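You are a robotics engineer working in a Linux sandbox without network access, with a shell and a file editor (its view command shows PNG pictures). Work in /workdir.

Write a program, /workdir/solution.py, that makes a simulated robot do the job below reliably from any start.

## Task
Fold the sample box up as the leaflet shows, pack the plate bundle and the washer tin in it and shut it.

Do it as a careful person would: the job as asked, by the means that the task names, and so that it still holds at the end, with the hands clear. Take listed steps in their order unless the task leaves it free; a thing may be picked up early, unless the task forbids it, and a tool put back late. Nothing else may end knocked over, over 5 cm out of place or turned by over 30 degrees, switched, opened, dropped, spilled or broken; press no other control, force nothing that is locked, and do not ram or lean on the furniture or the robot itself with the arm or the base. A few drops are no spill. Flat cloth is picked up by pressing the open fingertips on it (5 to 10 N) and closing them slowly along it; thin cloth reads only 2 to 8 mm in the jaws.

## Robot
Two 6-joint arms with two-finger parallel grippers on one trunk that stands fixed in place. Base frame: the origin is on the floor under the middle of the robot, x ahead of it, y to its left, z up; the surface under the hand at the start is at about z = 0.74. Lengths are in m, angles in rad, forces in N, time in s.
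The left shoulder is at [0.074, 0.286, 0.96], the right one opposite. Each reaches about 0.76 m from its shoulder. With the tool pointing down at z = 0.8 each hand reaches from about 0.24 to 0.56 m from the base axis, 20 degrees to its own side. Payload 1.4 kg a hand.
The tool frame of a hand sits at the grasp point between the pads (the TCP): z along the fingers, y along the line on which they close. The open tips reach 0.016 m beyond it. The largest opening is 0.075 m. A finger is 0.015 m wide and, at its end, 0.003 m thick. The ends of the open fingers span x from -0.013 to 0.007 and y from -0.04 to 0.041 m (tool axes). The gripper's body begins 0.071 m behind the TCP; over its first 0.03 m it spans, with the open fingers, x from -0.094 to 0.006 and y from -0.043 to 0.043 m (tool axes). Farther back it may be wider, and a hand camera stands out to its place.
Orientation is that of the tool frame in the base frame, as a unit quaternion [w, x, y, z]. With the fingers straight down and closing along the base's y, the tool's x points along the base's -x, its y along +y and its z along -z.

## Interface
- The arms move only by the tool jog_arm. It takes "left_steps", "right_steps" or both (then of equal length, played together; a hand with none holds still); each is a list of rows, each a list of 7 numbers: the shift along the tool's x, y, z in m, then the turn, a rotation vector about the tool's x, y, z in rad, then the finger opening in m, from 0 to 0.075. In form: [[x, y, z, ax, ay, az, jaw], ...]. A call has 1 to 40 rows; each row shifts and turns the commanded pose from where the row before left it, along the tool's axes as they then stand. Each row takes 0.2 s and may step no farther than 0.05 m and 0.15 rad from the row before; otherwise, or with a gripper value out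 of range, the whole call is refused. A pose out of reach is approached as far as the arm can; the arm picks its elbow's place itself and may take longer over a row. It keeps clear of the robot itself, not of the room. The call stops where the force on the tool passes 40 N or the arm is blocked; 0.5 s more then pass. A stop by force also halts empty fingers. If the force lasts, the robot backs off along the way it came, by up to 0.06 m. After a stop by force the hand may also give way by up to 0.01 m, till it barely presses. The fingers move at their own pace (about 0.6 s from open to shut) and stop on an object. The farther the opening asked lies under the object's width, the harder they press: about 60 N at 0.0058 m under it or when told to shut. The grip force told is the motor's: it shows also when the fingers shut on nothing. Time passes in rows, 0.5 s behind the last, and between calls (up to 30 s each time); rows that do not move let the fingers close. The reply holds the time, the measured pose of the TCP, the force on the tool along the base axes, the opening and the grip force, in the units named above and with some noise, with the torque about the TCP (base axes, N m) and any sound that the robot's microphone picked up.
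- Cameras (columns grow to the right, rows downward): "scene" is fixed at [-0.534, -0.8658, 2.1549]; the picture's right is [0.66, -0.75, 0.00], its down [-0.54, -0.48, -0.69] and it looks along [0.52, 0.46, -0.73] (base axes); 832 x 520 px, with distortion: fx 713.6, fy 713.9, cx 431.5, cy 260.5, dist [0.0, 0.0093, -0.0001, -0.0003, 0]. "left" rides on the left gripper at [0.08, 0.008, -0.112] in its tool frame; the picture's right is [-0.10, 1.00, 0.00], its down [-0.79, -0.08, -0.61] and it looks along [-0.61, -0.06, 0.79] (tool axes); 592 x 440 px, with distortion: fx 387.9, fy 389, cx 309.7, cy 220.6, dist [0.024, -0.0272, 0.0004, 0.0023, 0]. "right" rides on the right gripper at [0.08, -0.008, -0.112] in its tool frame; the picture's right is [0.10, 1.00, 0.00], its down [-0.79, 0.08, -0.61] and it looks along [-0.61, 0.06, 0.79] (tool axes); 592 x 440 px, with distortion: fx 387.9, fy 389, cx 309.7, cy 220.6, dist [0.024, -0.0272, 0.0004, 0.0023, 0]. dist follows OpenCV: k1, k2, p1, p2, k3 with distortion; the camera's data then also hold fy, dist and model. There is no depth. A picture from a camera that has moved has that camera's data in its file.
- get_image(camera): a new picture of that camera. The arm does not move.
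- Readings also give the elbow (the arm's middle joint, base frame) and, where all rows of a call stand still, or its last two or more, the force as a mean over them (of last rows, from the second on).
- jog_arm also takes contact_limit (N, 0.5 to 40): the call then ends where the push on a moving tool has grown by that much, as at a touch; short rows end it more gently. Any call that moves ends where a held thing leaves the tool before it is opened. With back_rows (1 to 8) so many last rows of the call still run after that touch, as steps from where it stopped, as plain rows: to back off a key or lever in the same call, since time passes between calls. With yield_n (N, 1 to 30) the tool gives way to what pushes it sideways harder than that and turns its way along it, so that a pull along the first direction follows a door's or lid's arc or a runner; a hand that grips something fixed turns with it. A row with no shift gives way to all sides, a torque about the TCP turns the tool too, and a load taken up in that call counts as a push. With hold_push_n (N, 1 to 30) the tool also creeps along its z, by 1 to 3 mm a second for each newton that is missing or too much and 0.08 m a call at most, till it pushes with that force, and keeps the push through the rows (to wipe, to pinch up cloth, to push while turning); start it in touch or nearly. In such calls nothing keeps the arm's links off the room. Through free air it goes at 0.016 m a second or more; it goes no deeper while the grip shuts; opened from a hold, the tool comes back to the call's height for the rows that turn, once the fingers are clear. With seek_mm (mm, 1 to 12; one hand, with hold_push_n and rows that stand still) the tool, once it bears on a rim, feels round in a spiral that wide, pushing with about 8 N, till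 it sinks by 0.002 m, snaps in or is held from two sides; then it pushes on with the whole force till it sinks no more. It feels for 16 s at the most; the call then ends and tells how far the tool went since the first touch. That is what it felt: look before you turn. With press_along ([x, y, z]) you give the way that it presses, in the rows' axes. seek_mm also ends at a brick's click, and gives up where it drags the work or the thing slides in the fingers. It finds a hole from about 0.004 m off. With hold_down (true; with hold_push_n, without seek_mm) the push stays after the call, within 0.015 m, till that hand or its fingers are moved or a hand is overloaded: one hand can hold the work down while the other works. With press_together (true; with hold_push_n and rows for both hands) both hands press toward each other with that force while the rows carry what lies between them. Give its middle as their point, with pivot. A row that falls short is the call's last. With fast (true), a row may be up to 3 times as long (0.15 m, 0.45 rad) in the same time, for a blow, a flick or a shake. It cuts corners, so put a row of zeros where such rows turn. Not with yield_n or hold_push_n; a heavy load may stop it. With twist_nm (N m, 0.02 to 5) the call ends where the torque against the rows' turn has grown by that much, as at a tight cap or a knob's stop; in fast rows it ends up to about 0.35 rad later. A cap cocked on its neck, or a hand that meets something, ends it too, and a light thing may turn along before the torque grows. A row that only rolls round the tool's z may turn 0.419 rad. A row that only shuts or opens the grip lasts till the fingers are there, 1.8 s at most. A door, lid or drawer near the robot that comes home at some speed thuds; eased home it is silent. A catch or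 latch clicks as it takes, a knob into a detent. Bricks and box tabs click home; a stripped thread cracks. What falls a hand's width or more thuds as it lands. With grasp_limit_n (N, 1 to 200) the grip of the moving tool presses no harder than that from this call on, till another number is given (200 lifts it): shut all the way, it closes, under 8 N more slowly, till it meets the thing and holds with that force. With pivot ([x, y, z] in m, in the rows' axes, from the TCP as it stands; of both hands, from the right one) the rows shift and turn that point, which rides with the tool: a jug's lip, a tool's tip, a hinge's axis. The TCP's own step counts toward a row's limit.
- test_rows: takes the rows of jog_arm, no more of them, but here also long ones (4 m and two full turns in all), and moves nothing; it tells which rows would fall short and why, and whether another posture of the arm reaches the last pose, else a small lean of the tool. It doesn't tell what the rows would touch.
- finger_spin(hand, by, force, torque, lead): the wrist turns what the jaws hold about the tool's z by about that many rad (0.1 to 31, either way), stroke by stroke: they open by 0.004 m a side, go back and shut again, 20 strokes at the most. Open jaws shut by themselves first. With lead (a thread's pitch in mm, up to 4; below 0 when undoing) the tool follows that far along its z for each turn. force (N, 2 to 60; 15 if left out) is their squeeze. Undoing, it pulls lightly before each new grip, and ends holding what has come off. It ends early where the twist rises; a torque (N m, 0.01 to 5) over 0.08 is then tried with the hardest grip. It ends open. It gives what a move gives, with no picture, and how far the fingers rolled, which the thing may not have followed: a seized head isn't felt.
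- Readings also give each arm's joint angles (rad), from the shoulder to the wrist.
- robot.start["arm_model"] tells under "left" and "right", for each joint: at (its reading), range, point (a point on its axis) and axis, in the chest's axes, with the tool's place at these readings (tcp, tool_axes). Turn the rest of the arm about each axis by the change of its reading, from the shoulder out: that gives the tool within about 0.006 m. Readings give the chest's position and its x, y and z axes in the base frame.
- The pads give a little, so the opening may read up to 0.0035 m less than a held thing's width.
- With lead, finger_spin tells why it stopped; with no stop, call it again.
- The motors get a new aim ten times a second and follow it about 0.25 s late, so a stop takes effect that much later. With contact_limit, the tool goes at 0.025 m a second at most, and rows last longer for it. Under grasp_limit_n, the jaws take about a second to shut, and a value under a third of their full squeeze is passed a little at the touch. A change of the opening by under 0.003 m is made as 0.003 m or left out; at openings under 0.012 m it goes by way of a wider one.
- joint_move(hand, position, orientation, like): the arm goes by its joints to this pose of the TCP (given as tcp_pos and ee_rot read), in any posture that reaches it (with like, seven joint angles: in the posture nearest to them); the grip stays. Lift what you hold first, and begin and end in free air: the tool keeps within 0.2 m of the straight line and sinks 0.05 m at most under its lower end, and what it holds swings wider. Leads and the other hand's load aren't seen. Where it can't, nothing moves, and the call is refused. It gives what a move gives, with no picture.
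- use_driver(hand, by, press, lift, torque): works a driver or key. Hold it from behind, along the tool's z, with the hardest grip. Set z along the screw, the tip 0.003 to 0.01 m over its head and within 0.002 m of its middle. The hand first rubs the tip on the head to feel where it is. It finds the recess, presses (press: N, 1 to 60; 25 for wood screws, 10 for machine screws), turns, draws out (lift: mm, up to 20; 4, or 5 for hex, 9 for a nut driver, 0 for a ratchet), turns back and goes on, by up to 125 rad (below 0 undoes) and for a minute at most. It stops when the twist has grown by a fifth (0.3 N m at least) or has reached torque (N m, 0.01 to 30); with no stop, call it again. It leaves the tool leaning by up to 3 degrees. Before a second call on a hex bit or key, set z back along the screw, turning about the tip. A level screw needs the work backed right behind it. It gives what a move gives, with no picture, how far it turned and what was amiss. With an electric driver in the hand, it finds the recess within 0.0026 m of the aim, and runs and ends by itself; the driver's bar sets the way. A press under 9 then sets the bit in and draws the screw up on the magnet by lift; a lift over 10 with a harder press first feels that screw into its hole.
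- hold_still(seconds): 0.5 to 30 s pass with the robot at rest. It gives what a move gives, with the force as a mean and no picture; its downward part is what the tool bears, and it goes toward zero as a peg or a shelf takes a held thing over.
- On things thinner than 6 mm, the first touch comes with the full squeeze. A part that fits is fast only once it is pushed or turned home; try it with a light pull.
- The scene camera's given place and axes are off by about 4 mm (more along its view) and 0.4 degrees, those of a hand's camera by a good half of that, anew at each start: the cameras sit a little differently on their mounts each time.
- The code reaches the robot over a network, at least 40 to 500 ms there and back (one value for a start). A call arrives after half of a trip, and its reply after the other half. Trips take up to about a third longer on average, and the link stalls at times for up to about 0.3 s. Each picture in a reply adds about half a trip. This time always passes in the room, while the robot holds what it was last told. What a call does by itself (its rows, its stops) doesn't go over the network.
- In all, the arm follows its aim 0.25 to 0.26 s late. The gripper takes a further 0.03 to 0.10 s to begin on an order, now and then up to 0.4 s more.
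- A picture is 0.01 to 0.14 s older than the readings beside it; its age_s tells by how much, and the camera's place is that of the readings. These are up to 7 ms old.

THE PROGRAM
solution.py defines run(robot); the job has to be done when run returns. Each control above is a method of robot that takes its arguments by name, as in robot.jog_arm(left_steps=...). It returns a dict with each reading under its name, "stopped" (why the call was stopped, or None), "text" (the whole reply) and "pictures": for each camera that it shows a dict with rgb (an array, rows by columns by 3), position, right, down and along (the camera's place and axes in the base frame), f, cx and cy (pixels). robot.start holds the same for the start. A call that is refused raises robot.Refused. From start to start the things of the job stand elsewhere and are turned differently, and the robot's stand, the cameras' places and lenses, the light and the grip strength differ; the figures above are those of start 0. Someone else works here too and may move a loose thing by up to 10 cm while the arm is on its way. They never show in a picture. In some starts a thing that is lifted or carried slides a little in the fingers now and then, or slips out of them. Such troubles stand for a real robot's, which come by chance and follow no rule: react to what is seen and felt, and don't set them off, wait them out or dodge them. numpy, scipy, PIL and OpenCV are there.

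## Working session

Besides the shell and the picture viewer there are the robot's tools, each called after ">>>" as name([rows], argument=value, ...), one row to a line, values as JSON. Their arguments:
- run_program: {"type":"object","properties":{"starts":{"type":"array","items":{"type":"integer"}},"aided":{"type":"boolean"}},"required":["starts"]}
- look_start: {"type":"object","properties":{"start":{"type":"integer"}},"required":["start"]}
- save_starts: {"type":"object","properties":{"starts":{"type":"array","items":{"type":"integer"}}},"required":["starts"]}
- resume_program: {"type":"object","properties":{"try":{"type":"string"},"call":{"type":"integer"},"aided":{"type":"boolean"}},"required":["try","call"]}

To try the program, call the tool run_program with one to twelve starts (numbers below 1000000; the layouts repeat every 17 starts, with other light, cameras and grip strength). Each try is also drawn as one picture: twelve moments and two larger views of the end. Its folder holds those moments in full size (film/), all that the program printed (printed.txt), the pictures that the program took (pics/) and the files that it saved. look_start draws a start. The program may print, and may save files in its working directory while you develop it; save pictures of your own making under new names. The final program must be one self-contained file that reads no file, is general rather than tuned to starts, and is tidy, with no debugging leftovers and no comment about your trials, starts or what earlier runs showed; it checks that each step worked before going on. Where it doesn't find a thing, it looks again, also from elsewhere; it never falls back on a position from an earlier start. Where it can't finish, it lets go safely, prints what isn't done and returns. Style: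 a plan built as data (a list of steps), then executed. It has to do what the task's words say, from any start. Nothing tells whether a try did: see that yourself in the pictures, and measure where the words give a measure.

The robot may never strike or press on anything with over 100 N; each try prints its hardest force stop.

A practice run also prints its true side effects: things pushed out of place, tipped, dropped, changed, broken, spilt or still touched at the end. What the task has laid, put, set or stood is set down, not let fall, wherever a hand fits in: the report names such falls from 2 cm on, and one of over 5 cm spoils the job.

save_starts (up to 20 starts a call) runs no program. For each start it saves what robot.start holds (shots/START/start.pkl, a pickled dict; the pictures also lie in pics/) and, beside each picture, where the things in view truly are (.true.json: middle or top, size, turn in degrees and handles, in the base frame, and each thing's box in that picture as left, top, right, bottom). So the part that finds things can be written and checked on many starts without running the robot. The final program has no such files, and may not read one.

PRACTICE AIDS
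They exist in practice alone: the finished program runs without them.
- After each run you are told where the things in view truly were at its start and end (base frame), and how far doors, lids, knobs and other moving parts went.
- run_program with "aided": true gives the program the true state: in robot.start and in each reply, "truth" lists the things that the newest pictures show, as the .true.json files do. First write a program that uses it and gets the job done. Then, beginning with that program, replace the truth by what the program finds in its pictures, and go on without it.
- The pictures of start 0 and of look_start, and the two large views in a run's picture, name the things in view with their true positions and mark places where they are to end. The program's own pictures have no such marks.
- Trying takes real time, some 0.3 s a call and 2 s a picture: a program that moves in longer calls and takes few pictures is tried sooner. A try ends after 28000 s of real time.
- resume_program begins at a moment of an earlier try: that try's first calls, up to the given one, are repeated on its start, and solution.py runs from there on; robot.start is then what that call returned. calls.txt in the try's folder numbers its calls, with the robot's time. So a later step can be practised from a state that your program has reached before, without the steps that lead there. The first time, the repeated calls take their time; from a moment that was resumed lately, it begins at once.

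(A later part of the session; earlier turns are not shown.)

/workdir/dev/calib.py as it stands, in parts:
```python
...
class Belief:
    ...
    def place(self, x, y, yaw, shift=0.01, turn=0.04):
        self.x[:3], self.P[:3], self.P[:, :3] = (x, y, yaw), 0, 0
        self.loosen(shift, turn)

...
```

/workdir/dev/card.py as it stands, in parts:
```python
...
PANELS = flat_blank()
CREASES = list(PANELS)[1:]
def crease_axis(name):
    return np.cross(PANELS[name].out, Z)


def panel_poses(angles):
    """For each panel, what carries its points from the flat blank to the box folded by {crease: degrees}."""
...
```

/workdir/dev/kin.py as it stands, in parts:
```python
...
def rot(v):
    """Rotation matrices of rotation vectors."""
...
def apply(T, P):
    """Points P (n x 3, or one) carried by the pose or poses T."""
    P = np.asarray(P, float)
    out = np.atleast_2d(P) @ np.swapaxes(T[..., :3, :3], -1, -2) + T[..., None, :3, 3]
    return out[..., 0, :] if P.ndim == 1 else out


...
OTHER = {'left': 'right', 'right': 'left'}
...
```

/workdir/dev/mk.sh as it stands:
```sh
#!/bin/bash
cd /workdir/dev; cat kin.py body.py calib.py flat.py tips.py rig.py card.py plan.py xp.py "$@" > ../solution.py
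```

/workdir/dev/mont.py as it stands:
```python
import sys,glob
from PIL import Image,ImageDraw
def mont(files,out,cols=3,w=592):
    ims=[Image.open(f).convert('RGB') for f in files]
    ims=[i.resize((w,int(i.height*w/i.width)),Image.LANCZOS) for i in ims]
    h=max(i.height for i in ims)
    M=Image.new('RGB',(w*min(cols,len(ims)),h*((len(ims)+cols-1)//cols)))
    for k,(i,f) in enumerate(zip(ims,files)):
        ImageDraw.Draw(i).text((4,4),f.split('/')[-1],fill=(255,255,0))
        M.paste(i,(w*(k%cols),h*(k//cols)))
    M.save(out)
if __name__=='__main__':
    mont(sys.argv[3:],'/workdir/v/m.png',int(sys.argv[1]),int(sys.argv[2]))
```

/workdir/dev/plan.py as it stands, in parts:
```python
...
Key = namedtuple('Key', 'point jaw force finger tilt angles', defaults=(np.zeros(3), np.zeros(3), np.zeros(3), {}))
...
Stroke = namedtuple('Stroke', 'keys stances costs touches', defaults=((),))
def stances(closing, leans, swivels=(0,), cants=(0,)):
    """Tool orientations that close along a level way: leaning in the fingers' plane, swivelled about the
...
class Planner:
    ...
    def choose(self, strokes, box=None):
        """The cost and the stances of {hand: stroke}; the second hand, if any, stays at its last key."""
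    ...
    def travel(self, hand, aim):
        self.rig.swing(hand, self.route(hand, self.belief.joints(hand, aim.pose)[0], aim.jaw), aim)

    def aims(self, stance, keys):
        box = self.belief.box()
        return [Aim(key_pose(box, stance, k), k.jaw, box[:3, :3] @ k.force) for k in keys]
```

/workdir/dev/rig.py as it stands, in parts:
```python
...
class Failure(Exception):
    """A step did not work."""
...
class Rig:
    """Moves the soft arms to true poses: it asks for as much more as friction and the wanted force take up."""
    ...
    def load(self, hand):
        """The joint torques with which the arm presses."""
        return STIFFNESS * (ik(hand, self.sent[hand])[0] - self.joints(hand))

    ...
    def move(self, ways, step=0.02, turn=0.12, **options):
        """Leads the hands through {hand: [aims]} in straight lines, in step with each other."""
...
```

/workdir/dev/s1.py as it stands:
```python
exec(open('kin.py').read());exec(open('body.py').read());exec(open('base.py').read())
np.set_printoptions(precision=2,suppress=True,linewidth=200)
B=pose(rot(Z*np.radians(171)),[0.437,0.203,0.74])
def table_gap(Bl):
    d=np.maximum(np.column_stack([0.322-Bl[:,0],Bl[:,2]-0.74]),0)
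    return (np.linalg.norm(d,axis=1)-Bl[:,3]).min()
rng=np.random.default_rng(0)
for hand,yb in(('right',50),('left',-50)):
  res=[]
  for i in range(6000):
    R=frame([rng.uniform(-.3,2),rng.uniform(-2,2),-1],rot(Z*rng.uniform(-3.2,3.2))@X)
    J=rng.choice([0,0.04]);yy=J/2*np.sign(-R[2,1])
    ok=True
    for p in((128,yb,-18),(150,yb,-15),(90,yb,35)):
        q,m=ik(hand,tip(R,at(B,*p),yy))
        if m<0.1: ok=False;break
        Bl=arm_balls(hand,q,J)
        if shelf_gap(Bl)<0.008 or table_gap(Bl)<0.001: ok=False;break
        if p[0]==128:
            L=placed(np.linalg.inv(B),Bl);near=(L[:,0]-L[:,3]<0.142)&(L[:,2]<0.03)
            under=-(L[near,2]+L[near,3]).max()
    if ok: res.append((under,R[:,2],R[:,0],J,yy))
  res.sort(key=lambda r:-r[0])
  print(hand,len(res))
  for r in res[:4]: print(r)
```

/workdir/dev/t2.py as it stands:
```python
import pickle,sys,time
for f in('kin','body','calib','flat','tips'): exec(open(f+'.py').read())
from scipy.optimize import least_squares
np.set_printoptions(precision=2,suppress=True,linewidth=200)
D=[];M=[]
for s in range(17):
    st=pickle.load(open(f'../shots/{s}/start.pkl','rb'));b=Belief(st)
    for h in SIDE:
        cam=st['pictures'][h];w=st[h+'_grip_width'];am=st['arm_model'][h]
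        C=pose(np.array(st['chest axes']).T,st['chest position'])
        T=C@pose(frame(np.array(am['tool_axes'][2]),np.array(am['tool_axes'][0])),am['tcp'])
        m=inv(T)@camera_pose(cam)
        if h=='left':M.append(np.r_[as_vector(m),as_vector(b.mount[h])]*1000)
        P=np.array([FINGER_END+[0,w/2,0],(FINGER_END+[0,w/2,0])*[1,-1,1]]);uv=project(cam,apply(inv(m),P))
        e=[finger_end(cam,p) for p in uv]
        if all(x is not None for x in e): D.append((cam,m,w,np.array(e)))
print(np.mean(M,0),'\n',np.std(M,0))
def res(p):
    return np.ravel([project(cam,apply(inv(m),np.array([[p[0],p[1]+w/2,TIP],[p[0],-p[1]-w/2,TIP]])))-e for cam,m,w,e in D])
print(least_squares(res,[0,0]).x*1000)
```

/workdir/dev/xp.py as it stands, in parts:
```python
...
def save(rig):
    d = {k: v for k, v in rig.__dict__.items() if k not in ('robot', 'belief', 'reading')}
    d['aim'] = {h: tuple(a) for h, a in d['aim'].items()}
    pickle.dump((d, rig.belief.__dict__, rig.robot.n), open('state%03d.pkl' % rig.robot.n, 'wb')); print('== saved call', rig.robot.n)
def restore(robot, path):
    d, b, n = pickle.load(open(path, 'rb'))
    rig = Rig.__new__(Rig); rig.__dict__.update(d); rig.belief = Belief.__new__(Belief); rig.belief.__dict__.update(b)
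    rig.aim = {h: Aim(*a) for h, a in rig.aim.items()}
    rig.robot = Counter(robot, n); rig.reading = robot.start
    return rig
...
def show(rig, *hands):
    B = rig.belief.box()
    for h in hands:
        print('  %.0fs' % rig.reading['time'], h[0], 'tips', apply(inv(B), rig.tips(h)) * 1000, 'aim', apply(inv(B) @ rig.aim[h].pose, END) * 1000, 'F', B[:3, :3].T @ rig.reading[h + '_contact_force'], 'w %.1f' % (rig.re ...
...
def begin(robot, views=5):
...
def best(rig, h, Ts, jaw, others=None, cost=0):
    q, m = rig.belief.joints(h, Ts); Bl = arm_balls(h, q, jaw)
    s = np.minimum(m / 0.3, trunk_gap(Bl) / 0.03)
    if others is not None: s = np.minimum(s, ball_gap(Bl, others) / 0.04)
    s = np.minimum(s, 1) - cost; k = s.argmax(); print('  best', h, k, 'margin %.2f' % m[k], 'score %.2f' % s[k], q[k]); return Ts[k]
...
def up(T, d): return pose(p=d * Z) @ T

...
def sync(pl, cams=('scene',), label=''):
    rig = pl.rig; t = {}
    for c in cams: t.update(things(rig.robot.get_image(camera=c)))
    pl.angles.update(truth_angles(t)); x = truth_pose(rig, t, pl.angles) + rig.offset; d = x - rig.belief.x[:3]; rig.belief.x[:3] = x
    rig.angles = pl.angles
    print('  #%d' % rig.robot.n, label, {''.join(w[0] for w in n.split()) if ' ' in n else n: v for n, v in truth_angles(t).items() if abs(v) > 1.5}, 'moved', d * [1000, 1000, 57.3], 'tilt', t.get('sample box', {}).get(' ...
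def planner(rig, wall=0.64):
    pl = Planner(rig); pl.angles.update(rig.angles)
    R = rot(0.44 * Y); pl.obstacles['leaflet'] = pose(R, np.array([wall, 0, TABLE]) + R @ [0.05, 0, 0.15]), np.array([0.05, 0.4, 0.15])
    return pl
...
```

```bash
cd /workdir/dev; mkdir -p old; mv e[0-9]*.py a7* s1.py t1.py t2.py old/ 2>/dev/null; cp fold.py old/fold1.py; cp plan.py old/plan1.py
cat > fold.py <<'EOF'


def on_panel(pl, name, along, out, depth=0.0, angles={}):
    """A point given from a crease's middle (depth: toward the inner face), with some creases at other angles."""
    p = PANELS[name]
    return apply(panel_poses({**pl.angles, **angles})[name], p.hinge + along * crease_axis(name) + out * p.out + depth * Z)

def panel_axes(pl, name, angles={}):
    R = panel_poses({**pl.angles, **angles})[name][:3, :3]
    return R @ crease_axis(name), R @ PANELS[name].out, R @ Z

def width(name):
    p = PANELS[name]
    return 0.0549 if name == 'inner wall' else ((p.outline - p.hinge[:2]) @ p.out[:2]).max()

LEANS = np.arange(-0.7, 0.75, 0.1)

def hold_stroke(point, force=22):
    keys = [Key(point + 0.075 * Z, 0.05), Key(point + 0.004 * Z, 0.05), Key(point, 0.05, -force * Z)]
    return Stroke(keys, *stances(X, LEANS, np.arange(0, 3.1, 0.2)), ('base',))

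def chain_angles(name, a):
    return {'front wall': a * 0.6, 'wall top': a * 0.2, 'inner wall': a * 0.2} if name == 'inner wall' else {name: a}

def lift_stroke(pl, name, along, push, lift, end=40, lean=0.15, jaw=0.045):
    axis, out, _ = panel_axes(pl, name); L = width(name)
    def key(a, r, force, dz=0.0):
        return Key(on_panel(pl, name, along, r, -0.0015, chain_angles(name, a)) + dz * Z, jaw, force, out, -lean * axis, chain_angles(name, a))
    keys = [key(0, L + 0.007, 0 * Z, 0.07), key(0, L + 0.007, 0 * Z, 0.004), key(0, L + 0.007, -4 * Z), key(0, L, -3 * Z - push * out)]
    for a in np.linspace(0, end, 5)[1:]:
        _, o, n = panel_axes(pl, name, chain_angles(name, a))
        keys.append(key(a, L, -push * o + lift * min(1, a / 14) * n))
    return Stroke(keys, *stances(out, LEANS, (-0.1, 0, 0.1)), (name, 'base'))

def pair(pl, options, spots, press=22):
    """options: [(hand, stroke)]"""
    t = time.time(); best = (np.inf,)
    for h, st in options:
        for spot, extra in spots:
            hs = hold_stroke(np.array(spot), press)
            cost, R = pl.choose({h: st, OTHER[h]: hs})
            if cost + extra < best[0]: best = cost + extra, h, st, hs, R
    cost, h, st, hs, R = best; o = OTHER[h]
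    print('pair', h, 'cost %.2f' % cost, R[h][:, 2], R[h][:, 0], 'hold', hs.keys[-1].point * 1000, R[o][:, 2], R[o][:, 0], 'time %.1f' % (time.time() - t))
    return h, o, st, pl.aims(R[h], st.keys), pl.aims(R[o], hs.keys)

def against(H, A, share=0.7):
    return [H._replace(force=H.force - share * a.force * [1, 1, 0]) for a in A]
EOF
cat > e17.py <<'EOF'
def trial(pl, h, name, along, spot, push, lift, end=40):
    rig = pl.rig; print('---', name, push, lift)
    h, o, st, A, H = pair(pl, [(h, lift_stroke(pl, name, along, push, lift, end))], [(spot, 0)])
    pl.travel(h, A[0]); pl.travel(o, H[0]); rig.move({o: H[1:], h: A[1:3]}); show(rig, h, o)
    rig.move({h: A[3:4], o: against(H[-1], A[3:4])}, step=0.006); show(rig, h, o)
    for i in (4, 6):
        rig.move({h: A[i:i + 2], o: against(H[-1], A[i:i + 2])}, step=0.005); show(rig, h); sync(pl, (h,))
    rig.move({h: [A[-1]._replace(force=0 * Z), A[0]], o: [H[-1], H[0]]}); sync(pl, (h, 'scene'), 'free')
def run(robot):
    rig = begin(robot); pl = planner(rig, 0.58)
    trial(pl, 'left', 'left side', 0.03, (-0.01, 0.035, 0.003), 9, 3.3)
    trial(pl, 'left', 'right side', 0.03, (0.01, 0.035, 0.003), 9, 3.3)
    trial(pl, 'left', 'inner wall', 0.0, (0, 0.0, 0.003), 6, 1.6, 50)
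    trial(pl, 'right', 'flap', 0.0, (0, 0.19, 0.003), 9, 3.5)
    save(rig)
EOF
python3 - <<'EOF'
import json,pickle
for s in (8,0):
    t=json.load(open(f'/workdir/shots/{s}/pics/000_scene.true.json')); t=t['things'] if isinstance(t,dict) else t
    print([(x['name'],x.get('centre'),x.get('yaw')) for x in t if not x['name'].startswith('sample box ')])
EOF
python3 - <<'EOF'
import numpy as np
exec(open('/workdir/dev/kin.py').read()); exec(open('/workdir/dev/card.py').read())
for n in CREASES: print(n, crease_axis(n))
EOF
```

```text
[('sample box', [0.358, 0.105, 0.741], 162.0), ('plate bundle', [0.372, -0.386, 0.748], 29.0), ('washer tin', [0.518, -0.299, 0.748], -108.0)]
[('sample box', [0.324, 0.105, 0.741], -174.0), ('plate bundle', [0.347, -0.306, 0.748], -33.0), ('washer tin', [0.473, -0.294, 0.748], -116.0)]
front wall [-1.  0.  0.]
wall top [-1.  0.  0.]
inner wall [-1.  0.  0.]
back wall [1. 0. 0.]
lid [1. 0. 0.]
flap [1. 0. 0.]
right side [ 0. -1.  0.]
right wing [ 0. -1.  0.]
right front ear [-1.  0.  0.]
right back ear [1. 0. 0.]
left side [ 0.  1. -0.]
left wing [ 0.  1. -0.]
left front ear [-1.  0.  0.]
left back ear [1. 0. 0.]
```

```bash
cd /workdir; python3 - <<'EOF'
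import json,glob
for s in range(17):
    d={}
    for f in glob.glob(f'/workdir/shots/{s}/pics/*.true.json'):
        t=json.load(open(f)); t=t['things'] if isinstance(t,dict) else t
        for x in t:
            if not x['name'].startswith('sample box ') and 'drawer' not in x['name']: d[x['name']]=(x.get('centre') or x.get('top'),x.get('yaw'),x.get('size'))
    print(s,'; '.join('%s %s %s'%(k[:14],[round(u,2) for u in v[0][:2]],round(v[1] or 0)) for k,v in d.items()))
EOF
sed -i "s/'left side', 0.03/'left side', -0.03/" dev/e17.py; python3 dev/mont.py 2 832 shots/8/pics/000_scene.png shots/0/pics/000_scene.png
```

```text
0 sample box [0.32, 0.1] -174; plate bundle [0.35, -0.31] -33; washer tin [0.47, -0.29] -116
1 sample box [0.41, 0.17] 177; plate bundle [0.3, -0.34] 134; washer tin [0.42, -0.28] -96
2 sample box [0.46, 0.21] -158; plate bundle [0.4, -0.16] -54; washer tin [0.53, -0.2] -101
3 sample box [0.41, -0.07] 42; plate bundle [0.36, -0.32] 16; washer tin [0.52, -0.33] -102; folded work sh [0.46, 0.5] -91
4 sample box [0.44, 0.14] 153; plate bundle [0.38, -0.21] 41; washer tin [0.49, -0.24] -82; ear defenders [0.1, -0.8] 170; folded work sh [0.51, 0.6] -91; safety goggles [-0.1, -0.7] -170
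5 sample box [0.5, 0.2] 161; plate bundle [0.41, -0.22] 44; washer tin [0.5, -0.2] -92; ear defenders [0.1, -0.8] 170
6 sample box [0.39, 0.09] 145; plate bundle [0.29, -0.39] 17; washer tin [0.39, -0.36] -52; folded work sh [0.41, 0.5] -91
7 sample box [0.27, 0.12] -152; plate bundle [0.29, -0.23] -9; washer tin [0.41, -0.25] -107
8 sample box [0.36, 0.1] 162; plate bundle [0.37, -0.39] 29; washer tin [0.52, -0.3] -108
9 sample box [0.49, 0.22] 170; plate bundle [0.5, -0.19] -80; washer tin [0.62, -0.22] -94; folded work sh [0.56, 0.65] -91
10 sample box [0.5, 0.14] 145; plate bundle [0.37, -0.33] 156; washer tin [0.51, -0.26] -81; ear defenders [0.1, -0.85] 170; folded work sh [0.51, 0.55] -91; safety goggles [-0.1, -0.75] -170
11 sample box [0.43, 0.09] -180; plate bundle [0.38, -0.3] -54; washer tin [0.57, -0.32] -119; folded work sh [0.51, 0.55] -91
12 sample box [0.48, 0.1] 176; plate bundle [0.4, -0.32] -71; washer tin [0.57, -0.37] -72; folded work sh [0.51, 0.5] -91; ear defenders [0.1, -0.9] 170; safety goggles [-0.1, -0.8] -170
13 sample box [0.51, 0.2] 162; plate bundle [0.5, -0.23] 55; washer tin [0.63, -0.16] -94
14 sample box [0.49, 0.22] 161; plate bundle [0.42, -0.24] 11; washer tin [0.52, -0.22] -92; folded work sh [0.51, 0.6] -91
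15 sample box [0.33, 0.07] -3; plate bundle [0.26, -0.23] -57; washer tin [0.41, -0.21] -77; folding leafle [0.59, 0.15] -96
16 sample box [0.39, 0.21] 158; plate bundle [0.33, -0.23] 177; washer tin [0.48, -0.21] -114
```

View /workdir/v/m.png

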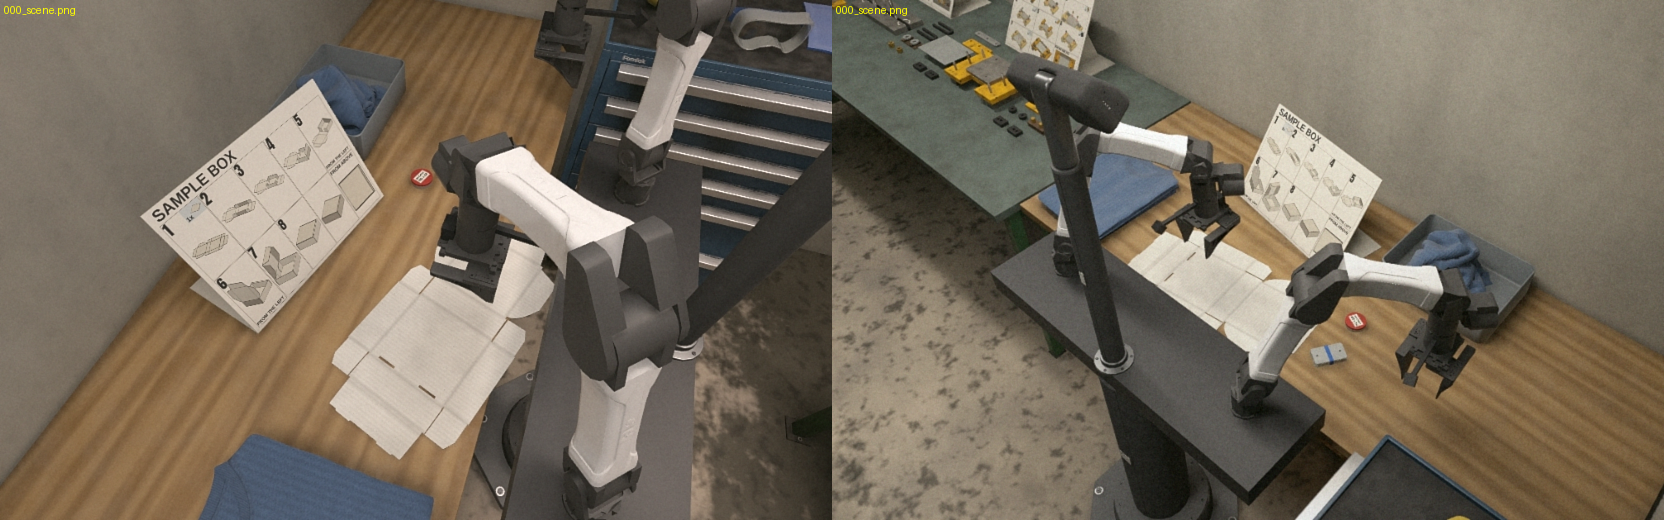

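```bash
cd /workdir/dev; sed -i 's/planner(rig, 0.58)/planner(rig, 0.55)/' e17.py; ./mk.sh fold.py e17.py
```

```text
(no output)
```

>>> run_program(starts=[0], aided=true)

```text
start 0: the program crashed; ended at 79 s after 38 calls; force stops 0; side effects: none; picture: runs/024_start0/film.png
truly, at the start (base frame, m): sample box middle [0.324, 0.105, 0.741], turned -174.0 degrees; plate bundle middle [0.347, -0.306, 0.748], turned -33.0 degrees; sample box inside top [0.325, 0.103, 0.743], turned -174.0 degrees; washer tin middle [0.473, -0.294, 0.748], turned -116.0 degrees; sample box right side middle [0.211, 0.092, 0.741], turned to -0.0 degrees (shut 90.0, open 0.0); sample box right back ear middle [0.223, -0.015, 0.741], turned to 0.0 degrees (shut 90.0, open 0.0); sample box back wall middle [0.337, -0.003, 0.741], turned to -0.0 degrees (shut 90.0, open 0.0); sample box right lid wing middle [0.246, -0.122, 0.741], turned to 0.0 degrees (shut 90.0, open 0.0); sample box front wall middle [0.312, 0.214, 0.741], turned to -0.0 degrees (shut 90.0, open 0.0); sample box lid middle [0.348, -0.107, 0.741], turned to 0.0 degrees (shut 90.0, open 0.0); sample box left side middle [0.438, 0.118, 0.741], turned to -0.0 degrees (shut 90.0, open 0.0); sample box left back ear middle [0.45, 0.011, 0.741], turned to 0.0 degrees (shut 90.0, open 0.0); sample box wall top middle [0.309, 0.244, 0.741], turned to -0.0 degrees (shut 90.0, open 0.0); sample box inner wall middle [0.305, 0.275, 0.741], turned to 0.0 degrees (shut 90.0, open 0.0); sample box left lid wing middle [0.451, -0.099, 0.741], turned to 0.0 degrees (shut 90.0, open 0.0); sample box left front ear middle [0.426, 0.225, 0.741], turned to -0.0 degrees (shut 90.0, open 0.0)
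truly, at the end (base frame, m): sample box middle [0.32, 0.102, 0.742], turned -173.0 degrees; plate bundle middle [0.347, -0.306, 0.748], turned -33.0 degrees; sample box inside top [0.32, 0.1, 0.743], turned -173.0 degrees; washer tin middle [0.473, -0.294, 0.748], turned -116.0 degrees; sample box left side middle [0.433, 0.115, 0.746], turned to 8.4 degrees (shut 90.0, open 0.0); sample box left front ear middle [0.42, 0.222, 0.746], turned to 0.0 degrees (shut 90.0, open 0.0); sample box back wall middle [0.333, -0.007, 0.742], turned to -0.0 degrees (shut 90.0, open 0.0); sample box right side middle [0.207, 0.088, 0.742], turned to 0.1 degrees (shut 90.0, open 0.0); sample box left back ear middle [0.446, 0.009, 0.746], turned to 0.1 degrees (shut 90.0, open 0.0); sample box front wall middle [0.307, 0.21, 0.742], turned to 0.1 degrees (shut 90.0, open 0.0); sample box right back ear middle [0.22, -0.019, 0.742], turned to 0.1 degrees (shut 90.0, open 0.0); sample box wall top middle [0.303, 0.241, 0.742], turned to 0.0 degrees (shut 90.0, open 0.0); sample box inner wall middle [0.3, 0.271, 0.742], turned to 0.0 degrees (shut 90.0, open 0.0); sample box lid middle [0.345, -0.11, 0.741], turned to 0.0 degrees (shut 90.0, open 0.0); sample box left lid wing middle [0.448, -0.101, 0.742], turned to 0.0 degrees (shut 90.0, open 0.0); sample box right lid wing middle [0.243, -0.126, 0.742], turned to 0.0 degrees (shut 90.0, open 0.0)
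truly, parts that move: sample box right side turns from 90 (shut) to 0 (open) degrees: -0 at the start, -0 to 0.1 on the way, 0.1 at the end; sample box right back ear turns from 90 (shut) to 0 (open) degrees: 0 at the start, 0 to 0.1 on the way, 0.1 at the end; sample box back wall turns from 90 (shut) to 0 (open) degrees: -0 at the start, -0 to 0.1 on the way, -0 at the end; sample box right lid wing turns from 90 (shut) to 0 (open) degrees: 0 at the start, 0 to 0 on the way, 0 at the end; sample box front wall turns from 90 (shut) to 0 (open) degrees: -0 at the start, -0 to 0.1 on the way, 0.1 at the end; sample box lid turns from 90 (shut) to 0 (open) degrees: 0 at the start, -0.1 to 0 on the way, 0 at the end; sample box left side turns from 90 (shut) to 0 (open) degrees: -0 at the start, -0 to 29 on the way, 8.4 at the end; sample box left back ear turns from 90 (shut) to 0 (open) degrees: 0 at the start, 0 to 0.1 on the way, 0.1 at the end
 597.1 240. ] F [-0.7  1.7  1.4] w 75.1 lag 2mm 0deg
  look l 144 144 0.10 [ 9.6 12.2  4.6]
  look l 145 146 0.12 [-1.2 -6.1  4.3]
  look l 187 188 0.15 [-0.5  0.3  1.7]
  look l 100 102 0.28 [-0.4 -1.4  0.4]
  look l 56 57 0.26 [1.2 0.5 1. ]
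  look r 107 113 0.18 [-1.2 -1.6  1.5]
  look r 179 185 0.22 [-0.4 -2.4  1.7]
  look r 93 100 0.21 [ 2.  -0.5  0.1]
  look r 163 163 0.14 [-1.1 -0.2 -0.5]
  look r 66 66 0.19 [ 1.4 -0.1 -1. ]
  #26  {} ([0.324, 0.105, 0.741], -174.0, 0)
== saved call 26
--- left side 9 3.3
pair left cost 0.11 [ 0.   0.4 -0.9] [0.  0.9 0.4] hold [-10.  35.   3.] [-0.2  0.1 -1. ] [-0.9  0.4  0.2] time 1.0
  71s l tips [-124.6  -30.9    6.9] aim [-126.6  -30.     4.5] F [ 3.  -0.4  7.6] w 44.8 lag 21mm 3deg
  71s r tips [-7.1 38.7  5.2] aim [-10.   35.    3.6] F [ 0.8  1.8 25.5] w 50.0 lag 91mm 14deg
  72s l tips [-122.6  -30.8    7.3] aim [-119.6  -30.     4.5] F [-7.8 -0.3  3.1] w 45.9 lag 73mm 16deg
  72s r tips [-8.8 39.3  5.9] aim [-10.   35.    3.6] F [ 8.5  2.5 25.8] w 50.0 lag 72mm 7deg
  74s l tips [-121.9  -30.7   20.4] aim [-116.7  -30.    23.5] F [-10.   -0.1  -2.2] w 45.9 lag 72mm 17deg
  #33  {'ls': 14.2} moved [-0.2 -0.1  0. ] tilt 0
  75s l tips [-115.1  -31.6   33.1] aim [-107.8  -30.1   40.4] F [-11.3   0.8   0. ] w 45.9 lag 74mm 17deg
  #35  {'ls': 29.0} moved [0.  0.2 0.1] tilt 0
  #38 free {'ls': 8.4} moved [-4.3 -3.5  0.3] tilt 0
--- right side 9 3.3
pair left cost 230.47 [ 0.1 -0.6 -0.8] [ 0.1 -0.8  0.6] hold [10. 35.  3.] [ 0. -0. -1.] [-0.4  0.9 -0. ] time 0.3
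Traceback (most recent call last):
  File "solution.py", line 866, in run
    trial(pl, 'left', 'right side', 0.03, (0.01, 0.035, 0.003), 9, 3.3)
    ~~~~~^^^^^^^^^^^^^^^^^^^^^^^^^^^^^^^^^^^^^^^^^^^^^^^^^^^^^^^^^^^^^^
  File "solution.py", line 858, in trial
    pl.travel(h, A[0]); pl.travel(o, H[0]); rig.move({o: H[1:], h: A[1:3]}); show(rig, h, o)
    ~~~~~~~~~^^^^^^^^^
  File "solution.py", line 699, in travel
    self.rig.swing(hand, self.route(hand, self.belief.joints(hand, aim.pose)[0], aim.jaw), aim)
                         ~~~~~~~~~~^^^^^^^^^^^^^^^^^^^^^^^^^^^^^^^^^^^^^^^^^^^^^^^^^^^^^^
  File "solution.py", line 695, in route
    raise Failure('the %s hand finds no free way' % hand)
<run_path>.Failure: the left hand finds no free way
```

```bash
cd /workdir/dev
cat > fold.py <<'EOF'


def on_panel(pl, name, along, out, depth=0.0, angles={}):
    """A point given from a crease's middle (depth: toward the inner face), with some creases at other angles."""
    p = PANELS[name]
    return apply(panel_poses({**pl.angles, **angles})[name], p.hinge + along * crease_axis(name) + out * p.out + depth * Z)

def panel_axes(pl, name, angles={}):
    R = panel_poses({**pl.angles, **angles})[name][:3, :3]
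    return R @ crease_axis(name), R @ PANELS[name].out, R @ Z

def width(name):
    p = PANELS[name]
    return 0.0549 if name == 'inner wall' else ((p.outline - p.hinge[:2]) @ p.out[:2]).max()

LEANS = np.arange(-0.7, 0.75, 0.1)
MOMENT = 0.2
NONE = np.zeros(3)

def hold_stroke(point, force=22, on='base'):
    keys = [Key(point + 0.075 * Z, 0.05), Key(point + 0.004 * Z, 0.05), Key(point, 0.05, -force * Z)]
    return Stroke(keys, *stances(X, LEANS, np.arange(0, 3.1, 0.2)), (on,))

def lift_keys(pl, name, along, shape, end, push, lift, lean, jaw, side):
    axis, out = crease_axis(name), PANELS[name].out; L = width(name)
    def key(a, r, force, dz=0.0):
        return Key(on_panel(pl, name, along, r, -0.0015, shape(a)) + dz * Z, jaw, force, side * out, -lean * axis, shape(a))
    keys = [key(0, L + 0.008, NONE, 0.07), key(0, L + 0.008, NONE, 0.004), key(0, L + 0.008, -4 * Z), key(0, L, -3 * Z - push * out)]
    for a in np.linspace(0, end, 4)[1:]:
        _, o, n = panel_axes(pl, name, shape(a))
        keys.append(key(a, L, -push * o + lift * min(1, a / end * 2.5) * n))
    return keys + [key(end, L + 0.003, NONE), key(end / 2, L + 0.012, NONE)]

def sweep_keys(pl, name, along, shape, angles, lift, lean, jaws, side):
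    axis, out = crease_axis(name), PANELS[name].out; L = width(name); keys = []
    for i, a in enumerate(angles):
        _, o, n = panel_axes(pl, name, shape(a)); slope = np.arctan2(o[2], o @ out) % (2 * np.pi)
        edge = on_panel(pl, name, along, L, -0.0015, shape(a))
        tilt = np.interp(slope, [1.6, 2.2], [lean, 0])
        overlap = min(np.interp(slope, [0.5, 1.2], [0.008, 0.013]), edge[2] if i == 0 else 1)
        way = -o if slope + tilt > np.pi / 2 else rot(-tilt * axis) @ -Z
        push = min(8.5, lift / np.tan(min(slope + 0.3, np.pi / 2)))
        key = Key(edge + overlap * way, np.interp(a, *jaws), -push * o + (lift * n if i else -2 * Z), side * out, -tilt * axis, shape(a))
        if i == 0:
            low = (key.point + 0.012 * out) * [1, 1, 0]
            keys += [key._replace(point=low + 0.07 * Z, force=NONE), key._replace(point=low + 0.004 * Z, force=NONE), key._replace(point=low, force=-3 * Z)]
            key = key._replace(point=key.point * [1, 1, 0], force=-2 * Z - 4 * out)
        keys.append(key)
    return keys

def panel_stroke(pl, name, along, end, start=None):
    shape = lambda a: {name: a}; T = MOMENT / width(name)
    keys = sweep_keys(pl, name, along, shape, [start or 6] + list(np.linspace(20, end, 9)), T, 0.2, ([60, 120], [0.045, 0.02]), 1)
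    first = lift_keys(pl, name, along, shape, 40, 8.5, T, 0.2, 0.045, 1)
    return Stroke(first + keys[1:], *stances(PANELS[name].out, LEANS, (-0.12, 0, 0.12)), (name, PANELS[name].parent)), len(first)

def ear_stroke(pl, name, end=175):
    axis, out, normal = panel_axes(pl, name, {name: 0}); low = 0.004 * np.sign(axis[2])
    def key(a, F, depth=-0.006, dz=0):
        return Key(on_panel(pl, name, low, 0.04, depth, {name: a}) + dz * Z, 0.0, F * panel_axes(pl, name, {name: a})[2], angles={name: a})
    a0 = min(pl.angles[name], 90)
    keys = [key(a0, 0, -0.022, 0.05), key(a0, 0, -0.022)] + [key(a, 1.5) for a in np.linspace(a0 + 15, end - 10, 7)] + [key(end, 3)]
    keys += [key(end - 20, 0), key(end - 25, 0, dz=0.05)]
    return Stroke(keys, *stances(X, [-0.45, -0.3, -0.15, 0, 0.15, 0.3, 0.45], np.arange(0, 3.1, 0.26), [-0.3, -0.15, 0, 0.15, 0.3]), (name, PANELS[name].parent))

def front_stroke(pl, along=0.0):
    name = 'inner wall'; axis, out = crease_axis(name), PANELS[name].out
    def shape(a):
        bend = min(a / 3, 7) if a <= 104 else (a - 90) / 2
        return {'front wall': a - 2 * bend, 'wall top': bend, name: bend}
    first = lift_keys(pl, name, along, shape, 50, 6, 1.8, 0.4, 0.0, -1)
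    keys = sweep_keys(pl, name, along, shape, [6, 20, 35, 50, 65, 80, 95, 104], 1.9, 0.4, ([0, 1], [0, 0]), -1)[1:]
    def roll(a, r, F, jaw=None, extra=NONE):
        p = on_panel(pl, name, along, r, -0.0015, shape(a))
        return Key(p, max(p[1] + 0.083, 0) if jaw is None else jaw, F * panel_axes(pl, name, shape(a))[2] + extra, -out, NONE, shape(a))
    keys += [roll(120, 0.042, 4.5, 0.0), roll(140, 0.04, 4.5, 0.0), roll(160, 0.04, 4.5, 0.0, 1.5 * Y), roll(160, 0.04, 4.5, 0.055, 1.5 * Y), roll(180, 0.038, 5, 0.05, 2 * Y), roll(200, 0.036, 5, None, 3 * Y)]
    keys += [roll(a, 0.035, 0, None, -F * Z + Y) for a, F in ((220, 4), (240, 3), (260, 1))]
    return Stroke(first + keys, *stances(out, LEANS, (-0.1, 0, 0.1)), (name, 'wall top', 'front wall', 'left front ear', 'right front ear')), len(first)

def pair(pl, options, spots, press=22, on='base', box=None, quiet=False):
    """options: [(hand, stroke)]"""
    t = time.time(); best = (np.inf,)
    for h, st in options:
        for spot, extra in spots:
            hs = hold_stroke(np.array(spot), press, on)
            cost, R = pl.choose({h: st, OTHER[h]: hs}, box)
            if cost + extra < best[0]: best = cost + extra, h, st, hs, R
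    cost, h, st, hs, R = best; o = OTHER[h]
    if quiet: return cost
    print('pair', h, 'cost %.2f' % cost, R[h][:, 2], R[h][:, 0], 'hold', hs.keys[-1].point * 1000, R[o][:, 2], R[o][:, 0], 'time %.1f' % (time.time() - t))
    if cost > 100: raise Failure('no stance')
    return h, o, st, pl.aims(R[h], st.keys), pl.aims(R[o], hs.keys)

def against(H, A, share=0.7):
    return [H._replace(force=H.force - share * a.force * [1, 1, 0]) for a in A]
EOF
cat > off1.py <<'EOF'
import sys
src=''.join(open('/workdir/dev/%s.py'%f).read() for f in 'kin body calib flat tips rig card plan xp fold'.split()); exec(src)
class R: start=pickle.load(open('/workdir/shots/0/start.pkl','rb')); Refused=Exception
rig=Rig(R); rig.angles={}; pl=planner(rig,0.7)
def costs(x,y,yaw):
    rig.belief.place(x,y,np.radians(yaw)); out=[]
    pl.angles=dict.fromkeys(CREASES,0.0)
    out.append(pair(pl,[('left',panel_stroke(pl,'left side',-0.03,140)[0])],[((0.01,0.04,0.003),0)],quiet=True))
    pl.angles['left side']=80
    out.append(pair(pl,[('left',panel_stroke(pl,'right side',0.03,140)[0])],[((-0.01,0.04,0.003),0)],quiet=True))
    pl.angles['right side']=80
    for n in ('left front ear','right front ear'): out.append(pair(pl,[('left',ear_stroke(pl,n))],[((0,0.11,0.003),0)],12,'back wall',quiet=True))
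    for n in ('left back ear','right back ear'): out.append(pair(pl,[('right',ear_stroke(pl,n))],[((0,-0.11,0.003),0)],12,'front wall',quiet=True))
    for n in CREASES:
        if 'ear' in n: pl.angles[n]=88
    out.append(pair(pl,[('left',front_stroke(pl)[0])],[((0,0.03,0.003),0)],quiet=True))
    pl.angles.update({'front wall':90,'wall top':90,'inner wall':90,'left side':90,'right side':90})
    out.append(pair(pl,[('right',panel_stroke(pl,'left wing',0.03,175)[0])],[((0.0,0.17,0.003),0)],on='lid',quiet=True))
    out.append(pair(pl,[('right',panel_stroke(pl,'right wing',-0.03,175)[0])],[((0.0,0.17,0.003),0)],on='lid',quiet=True))
    out.append(pair(pl,[('right',panel_stroke(pl,'flap',0,175)[0])],[((0.0,0.18,0.003),0)],on='lid',quiet=True))
    return np.array(out)
for a in sys.argv[1:]:
    t=time.time(); print(a,costs(*map(float,a.split(','))),'%.0fs'%(time.time()-t),flush=True)
EOF
export OMP_NUM_THREADS=1 OPENBLAS_NUM_THREADS=1
python3 off1.py .34,.1,180 .37,.1,180 .40,.1,180 .43,.1,180 .37,.05,180 > /tmp/a.txt & python3 off1.py .37,.16,180 .37,.22,180 .38,.12,165 .38,.12,195 .41,.16,180; wait; cat /tmp/a.txt
```

```text
.37,.16,180 [0.2 1.  0.  0.  0.1 0.  0.5 0.2 0.7 2.9] 25s
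.37,.22,180 [0.4 0.9 0.  0.  0.7 0.1 0.9 0.4 1.4 3.2] 22s
.38,.12,165 [  1.1   0.2   0.    0.    0.    0.    1.4   0.5 232.8   1.5] 27s
.38,.12,195 [  0.2   2.1   0.    0.    0.1   0.    0.5 211.8   0.4   1.9] 33s
.41,.16,180 [  0.4   0.3   0.    0.    0.2   0.    0.6   0.2   0.3 103.2] 27s
.34,.1,180 [  0.1 233.8   0.    0.    0.    0.  104.7   0.2   3.3   2.1] 29s
.37,.1,180 [0.1 1.1 0.  0.  0.  0.  3.3 0.2 0.4 1.9] 32s
.40,.1,180 [0.2 0.3 0.  0.  0.1 0.  1.2 0.2 0.2 1.4] 35s
.43,.1,180 [1.1 0.3 0.  0.  0.1 0.  0.6 0.4 0.3 1.8] 26s
.37,.05,180 [0.2 3.  0.  0.  0.  0.  2.1 0.2 0.4 1.2] 31s
```

```bash
cd /workdir/dev
cat > ops.py <<'EOF'

def both(rig, h, A, H, **kw):
    rig.move({h: A, OTHER[h]: against(H, A)}, **kw)

def let_go(rig, o, H):
    rig.move({o: [H[2], H[1], H[0]]})

def fold_panel(pl, h, name, along, end, spots, hold=8, probe=()):
    rig = pl.rig; print('---', name); flat = pl.angles[name] < 4
    st, n = panel_stroke(pl, name, along, end, None if flat else min(pl.angles[name], 15))
    h, o, st, A, H = pair(pl, [(h, st)], spots, on=PANELS[name].parent)
    pl.travel(h, A[0]); pl.travel(o, H[0]); rig.move({o: H[1:]})
    if flat:
        both(rig, h, A[1:3], H[-1]); both(rig, h, A[3:n - 2], H[-1], step=0.005); show(rig, h)
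        both(rig, h, A[n - 2:n + 2], H[-1], step=0.012)
    else: both(rig, h, A[n:n + 2], H[-1])
    sync(pl, (h,), 'lifted'); i = n + 2
    for j in [n + 3 + k for k in probe] + [len(A) - 1]:
        both(rig, h, A[i:j + 1], H[-1], step=0.007); show(rig, h); sync(pl, (h,), 'want %.0f' % st.keys[j].angles[name]); i = j + 1
    rig.robot.hold_still(seconds=hold); sync(pl, (h,), 'held')
    back = [a._replace(force=NONE) for a in A[-2:-4:-1]]
    both(rig, h, back + [back[-1]._replace(pose=up(back[-1].pose, 0.06))], H[-1]); let_go(rig, o, H); sync(pl, (h, 'scene'), 'free')

def fold_ear(pl, h, name, spot, on, hold=2):
    rig = pl.rig; print('---', name)
    h, o, st, A, H = pair(pl, [(h, ear_stroke(pl, name))], [(spot, 0)], 12, on)
    pl.travel(h, A[0]); pl.travel(o, H[0]); rig.move({o: H[1:]})
    both(rig, h, A[1:6], H[-1], step=0.012); show(rig, h); sync(pl, (h,), 'want %.0f' % st.keys[5].angles[name])
    both(rig, h, A[6:-2], H[-1], step=0.012); rig.robot.hold_still(seconds=hold); show(rig, h); sync(pl, (h,), 'held')
    both(rig, h, A[-2:], H[-1]); let_go(rig, o, H); sync(pl, (h, 'scene'), 'free')
EOF
cat > e18.py <<'EOF'
def run(robot):
    rig = restore(robot, '/workdir/runs/021_start11/state026.pkl'); pl = planner(rig, 0.66)
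    fold_panel(pl, 'left', 'left side', -0.03, 142, [((0.01, 0.04, 0.003), 0)], probe=(1, 4))
    fold_panel(pl, 'left', 'right side', 0.03, 142, [((-0.01, 0.04, 0.003), 0)], probe=(1, 4)); save(rig)
    for n in ('left front ear', 'right front ear'): fold_ear(pl, 'left', n, (0, 0.11, 0.003), 'back wall')
    for n in ('left back ear', 'right back ear'): fold_ear(pl, 'right', n, (0, -0.11, 0.003), 'front wall')
    save(rig)
EOF
./mk.sh fold.py ops.py e18.py
```

```text
(no output)
```

>>> resume_program(try="021_start11", call=26, aided=true)

```text
start 11: the program crashed; ended at 197 s after 50 calls; force stops 0; side effects: none; picture: runs/025_start11/film.png
truly, at the start (base frame, m): sample box middle [0.434, 0.087, 0.741], turned -180.0 degrees; plate bundle middle [0.375, -0.301, 0.748], turned -54.0 degrees; sample box inside top [0.434, 0.085, 0.743], turned -180.0 degrees; washer tin middle [0.567, -0.323, 0.748], turned -119.0 degrees; folded work shirt middle [0.49, 0.546, 0.769], turned -89.0 degrees; sample box inner wall middle [0.434, 0.257, 0.741], turned to -0.0 degrees (shut 90.0, open 0.0); sample box right front ear middle [0.32, 0.194, 0.741], turned to -0.0 degrees (shut 90.0, open 0.0); folded work shirt middle [0.507, 0.551, 0.749], turned -91.0 degrees; sample box wall top middle [0.434, 0.227, 0.741], turned to -0.0 degrees (shut 90.0, open 0.0); sample box front wall middle [0.434, 0.196, 0.741], turned to -0.0 degrees (shut 90.0, open 0.0); top tool cabinet drawer middle [-0.1, -0.717, 0.872], slid to 0.0 (shut 0.0, open 0.375); sample box lid flap middle [0.435, -0.226, 0.741], turned to 0.0 degrees (shut 90.0, open 0.0); sample box right side middle [0.32, 0.087, 0.741], turned to -0.0 degrees (shut 90.0, open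 0.0); sample box left front ear middle [0.548, 0.195, 0.741], turned to -0.0 degrees (shut 90.0, open 0.0); second tool cabinet drawer middle [-0.1, -0.717, 0.779], slid to 0.0 (shut 0.0, open 0.375); sample box right lid wing middle [0.331, -0.13, 0.741], turned to 0.0 degrees (shut 90.0, open 0.0)
truly, at the end (base frame, m): sample box middle [0.439, 0.087, 0.741], turned 179.0 degrees; plate bundle middle [0.375, -0.301, 0.748], turned -54.0 degrees; sample box inside top [0.439, 0.085, 0.743], turned 179.0 degrees; washer tin middle [0.567, -0.323, 0.748], turned -119.0 degrees; sample box back wall middle [0.436, -0.022, 0.742], turned to 0.0 degrees (shut 90.0, open 0.0); sample box left side middle [0.553, 0.084, 0.742], turned to 0.5 degrees (shut 90.0, open 0.0); sample box left front ear middle [0.556, 0.192, 0.742], turned to 0.1 degrees (shut 90.0, open 0.0); sample box lid middle [0.434, -0.126, 0.742], turned to -0.0 degrees (shut 90.0, open 0.0); sample box left back ear middle [0.55, -0.023, 0.742], turned to 0.2 degrees (shut 90.0, open 0.0); sample box right back ear middle [0.322, -0.018, 0.742], turned to 0.2 degrees (shut 90.0, open 0.0); sample box front wall middle [0.442, 0.196, 0.742], turned to 0.2 degrees (shut 90.0, open 0.0); sample box right lid wing middle [0.331, -0.127, 0.742], turned to -0.0 degrees (shut 90.0, open 0.0); sample box left lid wing middle [0.537, -0.132, 0.742], turned to 0.0 degrees (shut 90.0, open 0.0); sample box wall top middle [0.442, 0.227, 0.742], turned to 0.1 degrees (shut 90.0, open 0.0); sample box right side middle [0.325, 0.09, 0.742], turned to 0.0 degrees (shut 90.0, open 0.0); sample box inner wall middle [0.443, 0.257, 0.742], turned to 0.0 degrees (shut 90.0, open 0.0)
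truly, parts that move: sample box inner wall turns from 90 (shut) to 0 (open) degrees: -0 at the start, -0 to 0.1 on the way, 0 at the end; sample box right front ear turns from 90 (shut) to 0 (open) degrees: -0 at the start, -0 to -0 on the way, -0 at the end; sample box wall top turns from 90 (shut) to 0 (open) degrees: -0 at the start, -0 to 0.1 on the way, 0.1 at the end; sample box front wall turns from 90 (shut) to 0 (open) degrees: -0 at the start, -0 to 0.3 on the way, 0.2 at the end; top tool cabinet drawer slides from 0 (shut) to 375 (open) mm: 0 at the start, 0 to 0 on the way, 0 at the end; sample box lid flap turns from 90 (shut) to 0 (open) degrees: 0 at the start, 0 to 0 on the way, 0 at the end; sample box right side turns from 90 (shut) to 0 (open) degrees: -0 at the start, -0 to 0.1 on the way, 0 at the end; sample box left front ear turns from 90 (shut) to 0 (open) degrees: -0 at the start, -0 to 0.1 on the way, 0.1 at the end
7s l tips [-18.  -34.2  12. ] aim [-44.1 -28.8  30.2] F [0.3 0.1 0.4] w 20.1 lag 1mm 1deg
  #39 want 142 {} moved [ 0.1 -0.   0. ] tilt 0
  #41 held {} moved [0. 0. 0.] tilt 0
  #45 free {} moved [ 0. -0.  0.] tilt 0
--- right side
pair left cost 0.18 [ 0.   0.4 -0.9] [0.  0.9 0.4] hold [-10.  40.   3.] [ 0.2 -0.4 -0.9] [ 0.4 -0.8  0.4] time 1.8
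  139s l tips [ 42.9 -36.2  64.9] aim [107.8 -30.   41.5] F [-1.2  1.7 -0.4] w 45.1 lag 4mm 1deg
  #52 lifted {} moved [ 3.4  0.  -1.1] tilt 0
  144s l tips [ 71.6 -23.2  50.3] aim [112.7 -27.8  29.2] F [-0.5  0.4 -1.4] w 45.1 lag 3mm 0deg
  #54 want 35 {} moved [ 1.4 -0.1 -0.5] tilt 0
  147s l tips [ 51.1 -27.9  62.2] aim [ 82.4 -27.8  47.8] F [0.2 0.4 0.2] w 36.0 lag 1mm 0deg
  #56 want 81 {} moved [-0.1 -0.1  0.1] tilt 0
  150s l tips [ 36.3 -34.2  26.7] aim [ 49.6 -28.9  29.9] F [ 1.  -0.2  0.1] w 20.1 lag 4mm 0deg
  #58 want 142 {} moved [ 0.  0. -0.] tilt 0
  #60 held {} moved [-0.1 -0.   0. ] tilt 0
  #64 free {} moved [ 0.   0.1 -0. ] tilt 0
== saved call 64
--- left front ear
pair left cost 2.22 [-0.4  0.2 -0.9] [ 0.8 -0.5 -0.4] hold [  0. 110.   3.] [ 0. -0. -1.] [-0.7  0.7 -0. ] time 0.5
  185s l tips [-117.8  -74.6   45.9] aim [-118.   -84.2   43.5] F [ 1.9  0.  -0.6] w 0.0 lag 5mm 0deg
  #69 want 90 {} moved [0.1 0.1 0. ] tilt 0
  188s l tips [-108.4  -41.4    3.3] aim [-118.6  -38.8   13. ] F [ 0.3 -0.7  2.5] w 0.0 lag 7mm 0deg
  #72 held {} moved [ 0.1  0.  -0. ] tilt 0
  #76 free {} moved [ 0.   0.1 -0. ] tilt 0
--- right front ear
pair left cost 104.41 [-0.4  0.2 -0.9] [ 0.8 -0.5 -0.4] hold [  0. 110.   3.] [ 0. -0. -1.] [ 0.  1. -0.] time 0.5
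Traceback (most recent call last):
  File "solution.py", line 936, in run
    for n in ('left front ear', 'right front ear'): fold_ear(pl, 'left', n, (0, 0.11, 0.003), 'back wall')
                                                    ~~~~~~~~^^^^^^^^^^^^^^^^^^^^^^^^^^^^^^^^^^^^^^^^^^^^^^
  File "solution.py", line 927, in fold_ear
    h, o, st, A, H = pair(pl, [(h, ear_stroke(pl, name))], [(spot, 0)], 12, on)
                     ~~~~^^^^^^^^^^^^^^^^^^^^^^^^^^^^^^^^^^^^^^^^^^^^^^^^^^^^^^
  File "solution.py", line 897, in pair
    if cost > 100: raise Failure('no stance')
                   ^^^^^^^^^^^^^^^^^^^^^^^^^^
<run_path>.Failure: no stance
```

```bash
cd /workdir; d=$(ls -d runs/* | tail -1); echo $d; cat $d/printed.txt
```

```text
runs/025_start11
--- left side
pair left cost 1.01 [-0.1  0.5 -0.9] [-0.1  0.9  0.5] hold [10. 40.  3.] [-0.4  0.1 -0.9] [-0.9  0.3  0.4] time 0.5
  86s l tips [-46.1 -29.5  17.5] aim [-107.9  -27.3   41.7] F [-3.3 -0.7 -2.7] w 45.1 lag 7mm 1deg
  #33 lifted {} moved [ 0.1 -0.1  0. ] tilt 0
  92s l tips [-84.2 -25.3  23.2] aim [-108.8  -27.3   29.3] F [-0.4 -0.5 -0.1] w 45.1 lag 11mm 1deg
  #35 want 35 {} moved [ 0.  0. -0.] tilt 0
  94s l tips [-52.1 -24.1  44.6] aim [-76.9 -27.9  48. ] F [-2.7  1.1 -0.5] w 36.0 lag 4mm 1deg
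  #37 want 81 {} moved [0. 0. 0.] tilt 0
  97s l tips [-18.  -34.2  12. ] aim [-44.1 -28.8  30.2] F [0.3 0.1 0.4] w 20.1 lag 1mm 1deg
  #39 want 142 {} moved [ 0.1 -0.   0. ] tilt 0
  #41 held {} moved [0. 0. 0.] tilt 0
  #45 free {} moved [ 0. -0.  0.] tilt 0
--- right side
pair left cost 0.18 [ 0.   0.4 -0.9] [0.  0.9 0.4] hold [-10.  40.   3.] [ 0.2 -0.4 -0.9] [ 0.4 -0.8  0.4] time 1.8
  139s l tips [ 42.9 -36.2  64.9] aim [107.8 -30.   41.5] F [-1.2  1.7 -0.4] w 45.1 lag 4mm 1deg
  #52 lifted {} moved [ 3.4  0.  -1.1] tilt 0
  144s l tips [ 71.6 -23.2  50.3] aim [112.7 -27.8  29.2] F [-0.5  0.4 -1.4] w 45.1 lag 3mm 0deg
  #54 want 35 {} moved [ 1.4 -0.1 -0.5] tilt 0
  147s l tips [ 51.1 -27.9  62.2] aim [ 82.4 -27.8  47.8] F [0.2 0.4 0.2] w 36.0 lag 1mm 0deg
  #56 want 81 {} moved [-0.1 -0.1  0.1] tilt 0
  150s l tips [ 36.3 -34.2  26.7] aim [ 49.6 -28.9  29.9] F [ 1.  -0.2  0.1] w 20.1 lag 4mm 0deg
  #58 want 142 {} moved [ 0.  0. -0.] tilt 0
  #60 held {} moved [-0.1 -0.   0. ] tilt 0
  #64 free {} moved [ 0.   0.1 -0. ] tilt 0
== saved call 64
--- left front ear
pair left cost 2.22 [-0.4  0.2 -0.9] [ 0.8 -0.5 -0.4] hold [  0. 110.   3.] [ 0. -0. -1.] [-0.7  0.7 -0. ] time 0.5
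  185s l tips [-117.8  -74.6   45.9] aim [-118.   -84.2   43.5] F [ 1.9  0.  -0.6] w 0.0 lag 5mm 0deg
  #69 want 90 {} moved [0.1 0.1 0. ] tilt 0
  188s l tips [-108.4  -41.4    3.3] aim [-118.6  -38.8   13. ] F [ 0.3 -0.7  2.5] w 0.0 lag 7mm 0deg
  #72 held {} moved [ 0.1  0.  -0. ] tilt 0
  #76 free {} moved [ 0.   0.1 -0. ] tilt 0
--- right front ear
pair left cost 104.41 [-0.4  0.2 -0.9] [ 0.8 -0.5 -0.4] hold [  0. 110.   3.] [ 0. -0. -1.] [ 0.  1. -0.] time 0.5
Traceback (most recent call last):
  File "solution.py", line 936, in run
    for n in ('left front ear', 'right front ear'): fold_ear(pl, 'left', n, (0, 0.11, 0.003), 'back wall')
                                                    ~~~~~~~~^^^^^^^^^^^^^^^^^^^^^^^^^^^^^^^^^^^^^^^^^^^^^^
  File "solution.py", line 927, in fold_ear
    h, o, st, A, H = pair(pl, [(h, ear_stroke(pl, name))], [(spot, 0)], 12, on)
                     ~~~~^^^^^^^^^^^^^^^^^^^^^^^^^^^^^^^^^^^^^^^^^^^^^^^^^^^^^^
  File "solution.py", line 897, in pair
    if cost > 100: raise Failure('no stance')
                   ^^^^^^^^^^^^^^^^^^^^^^^^^^
<run_path>.Failure: no stance
```

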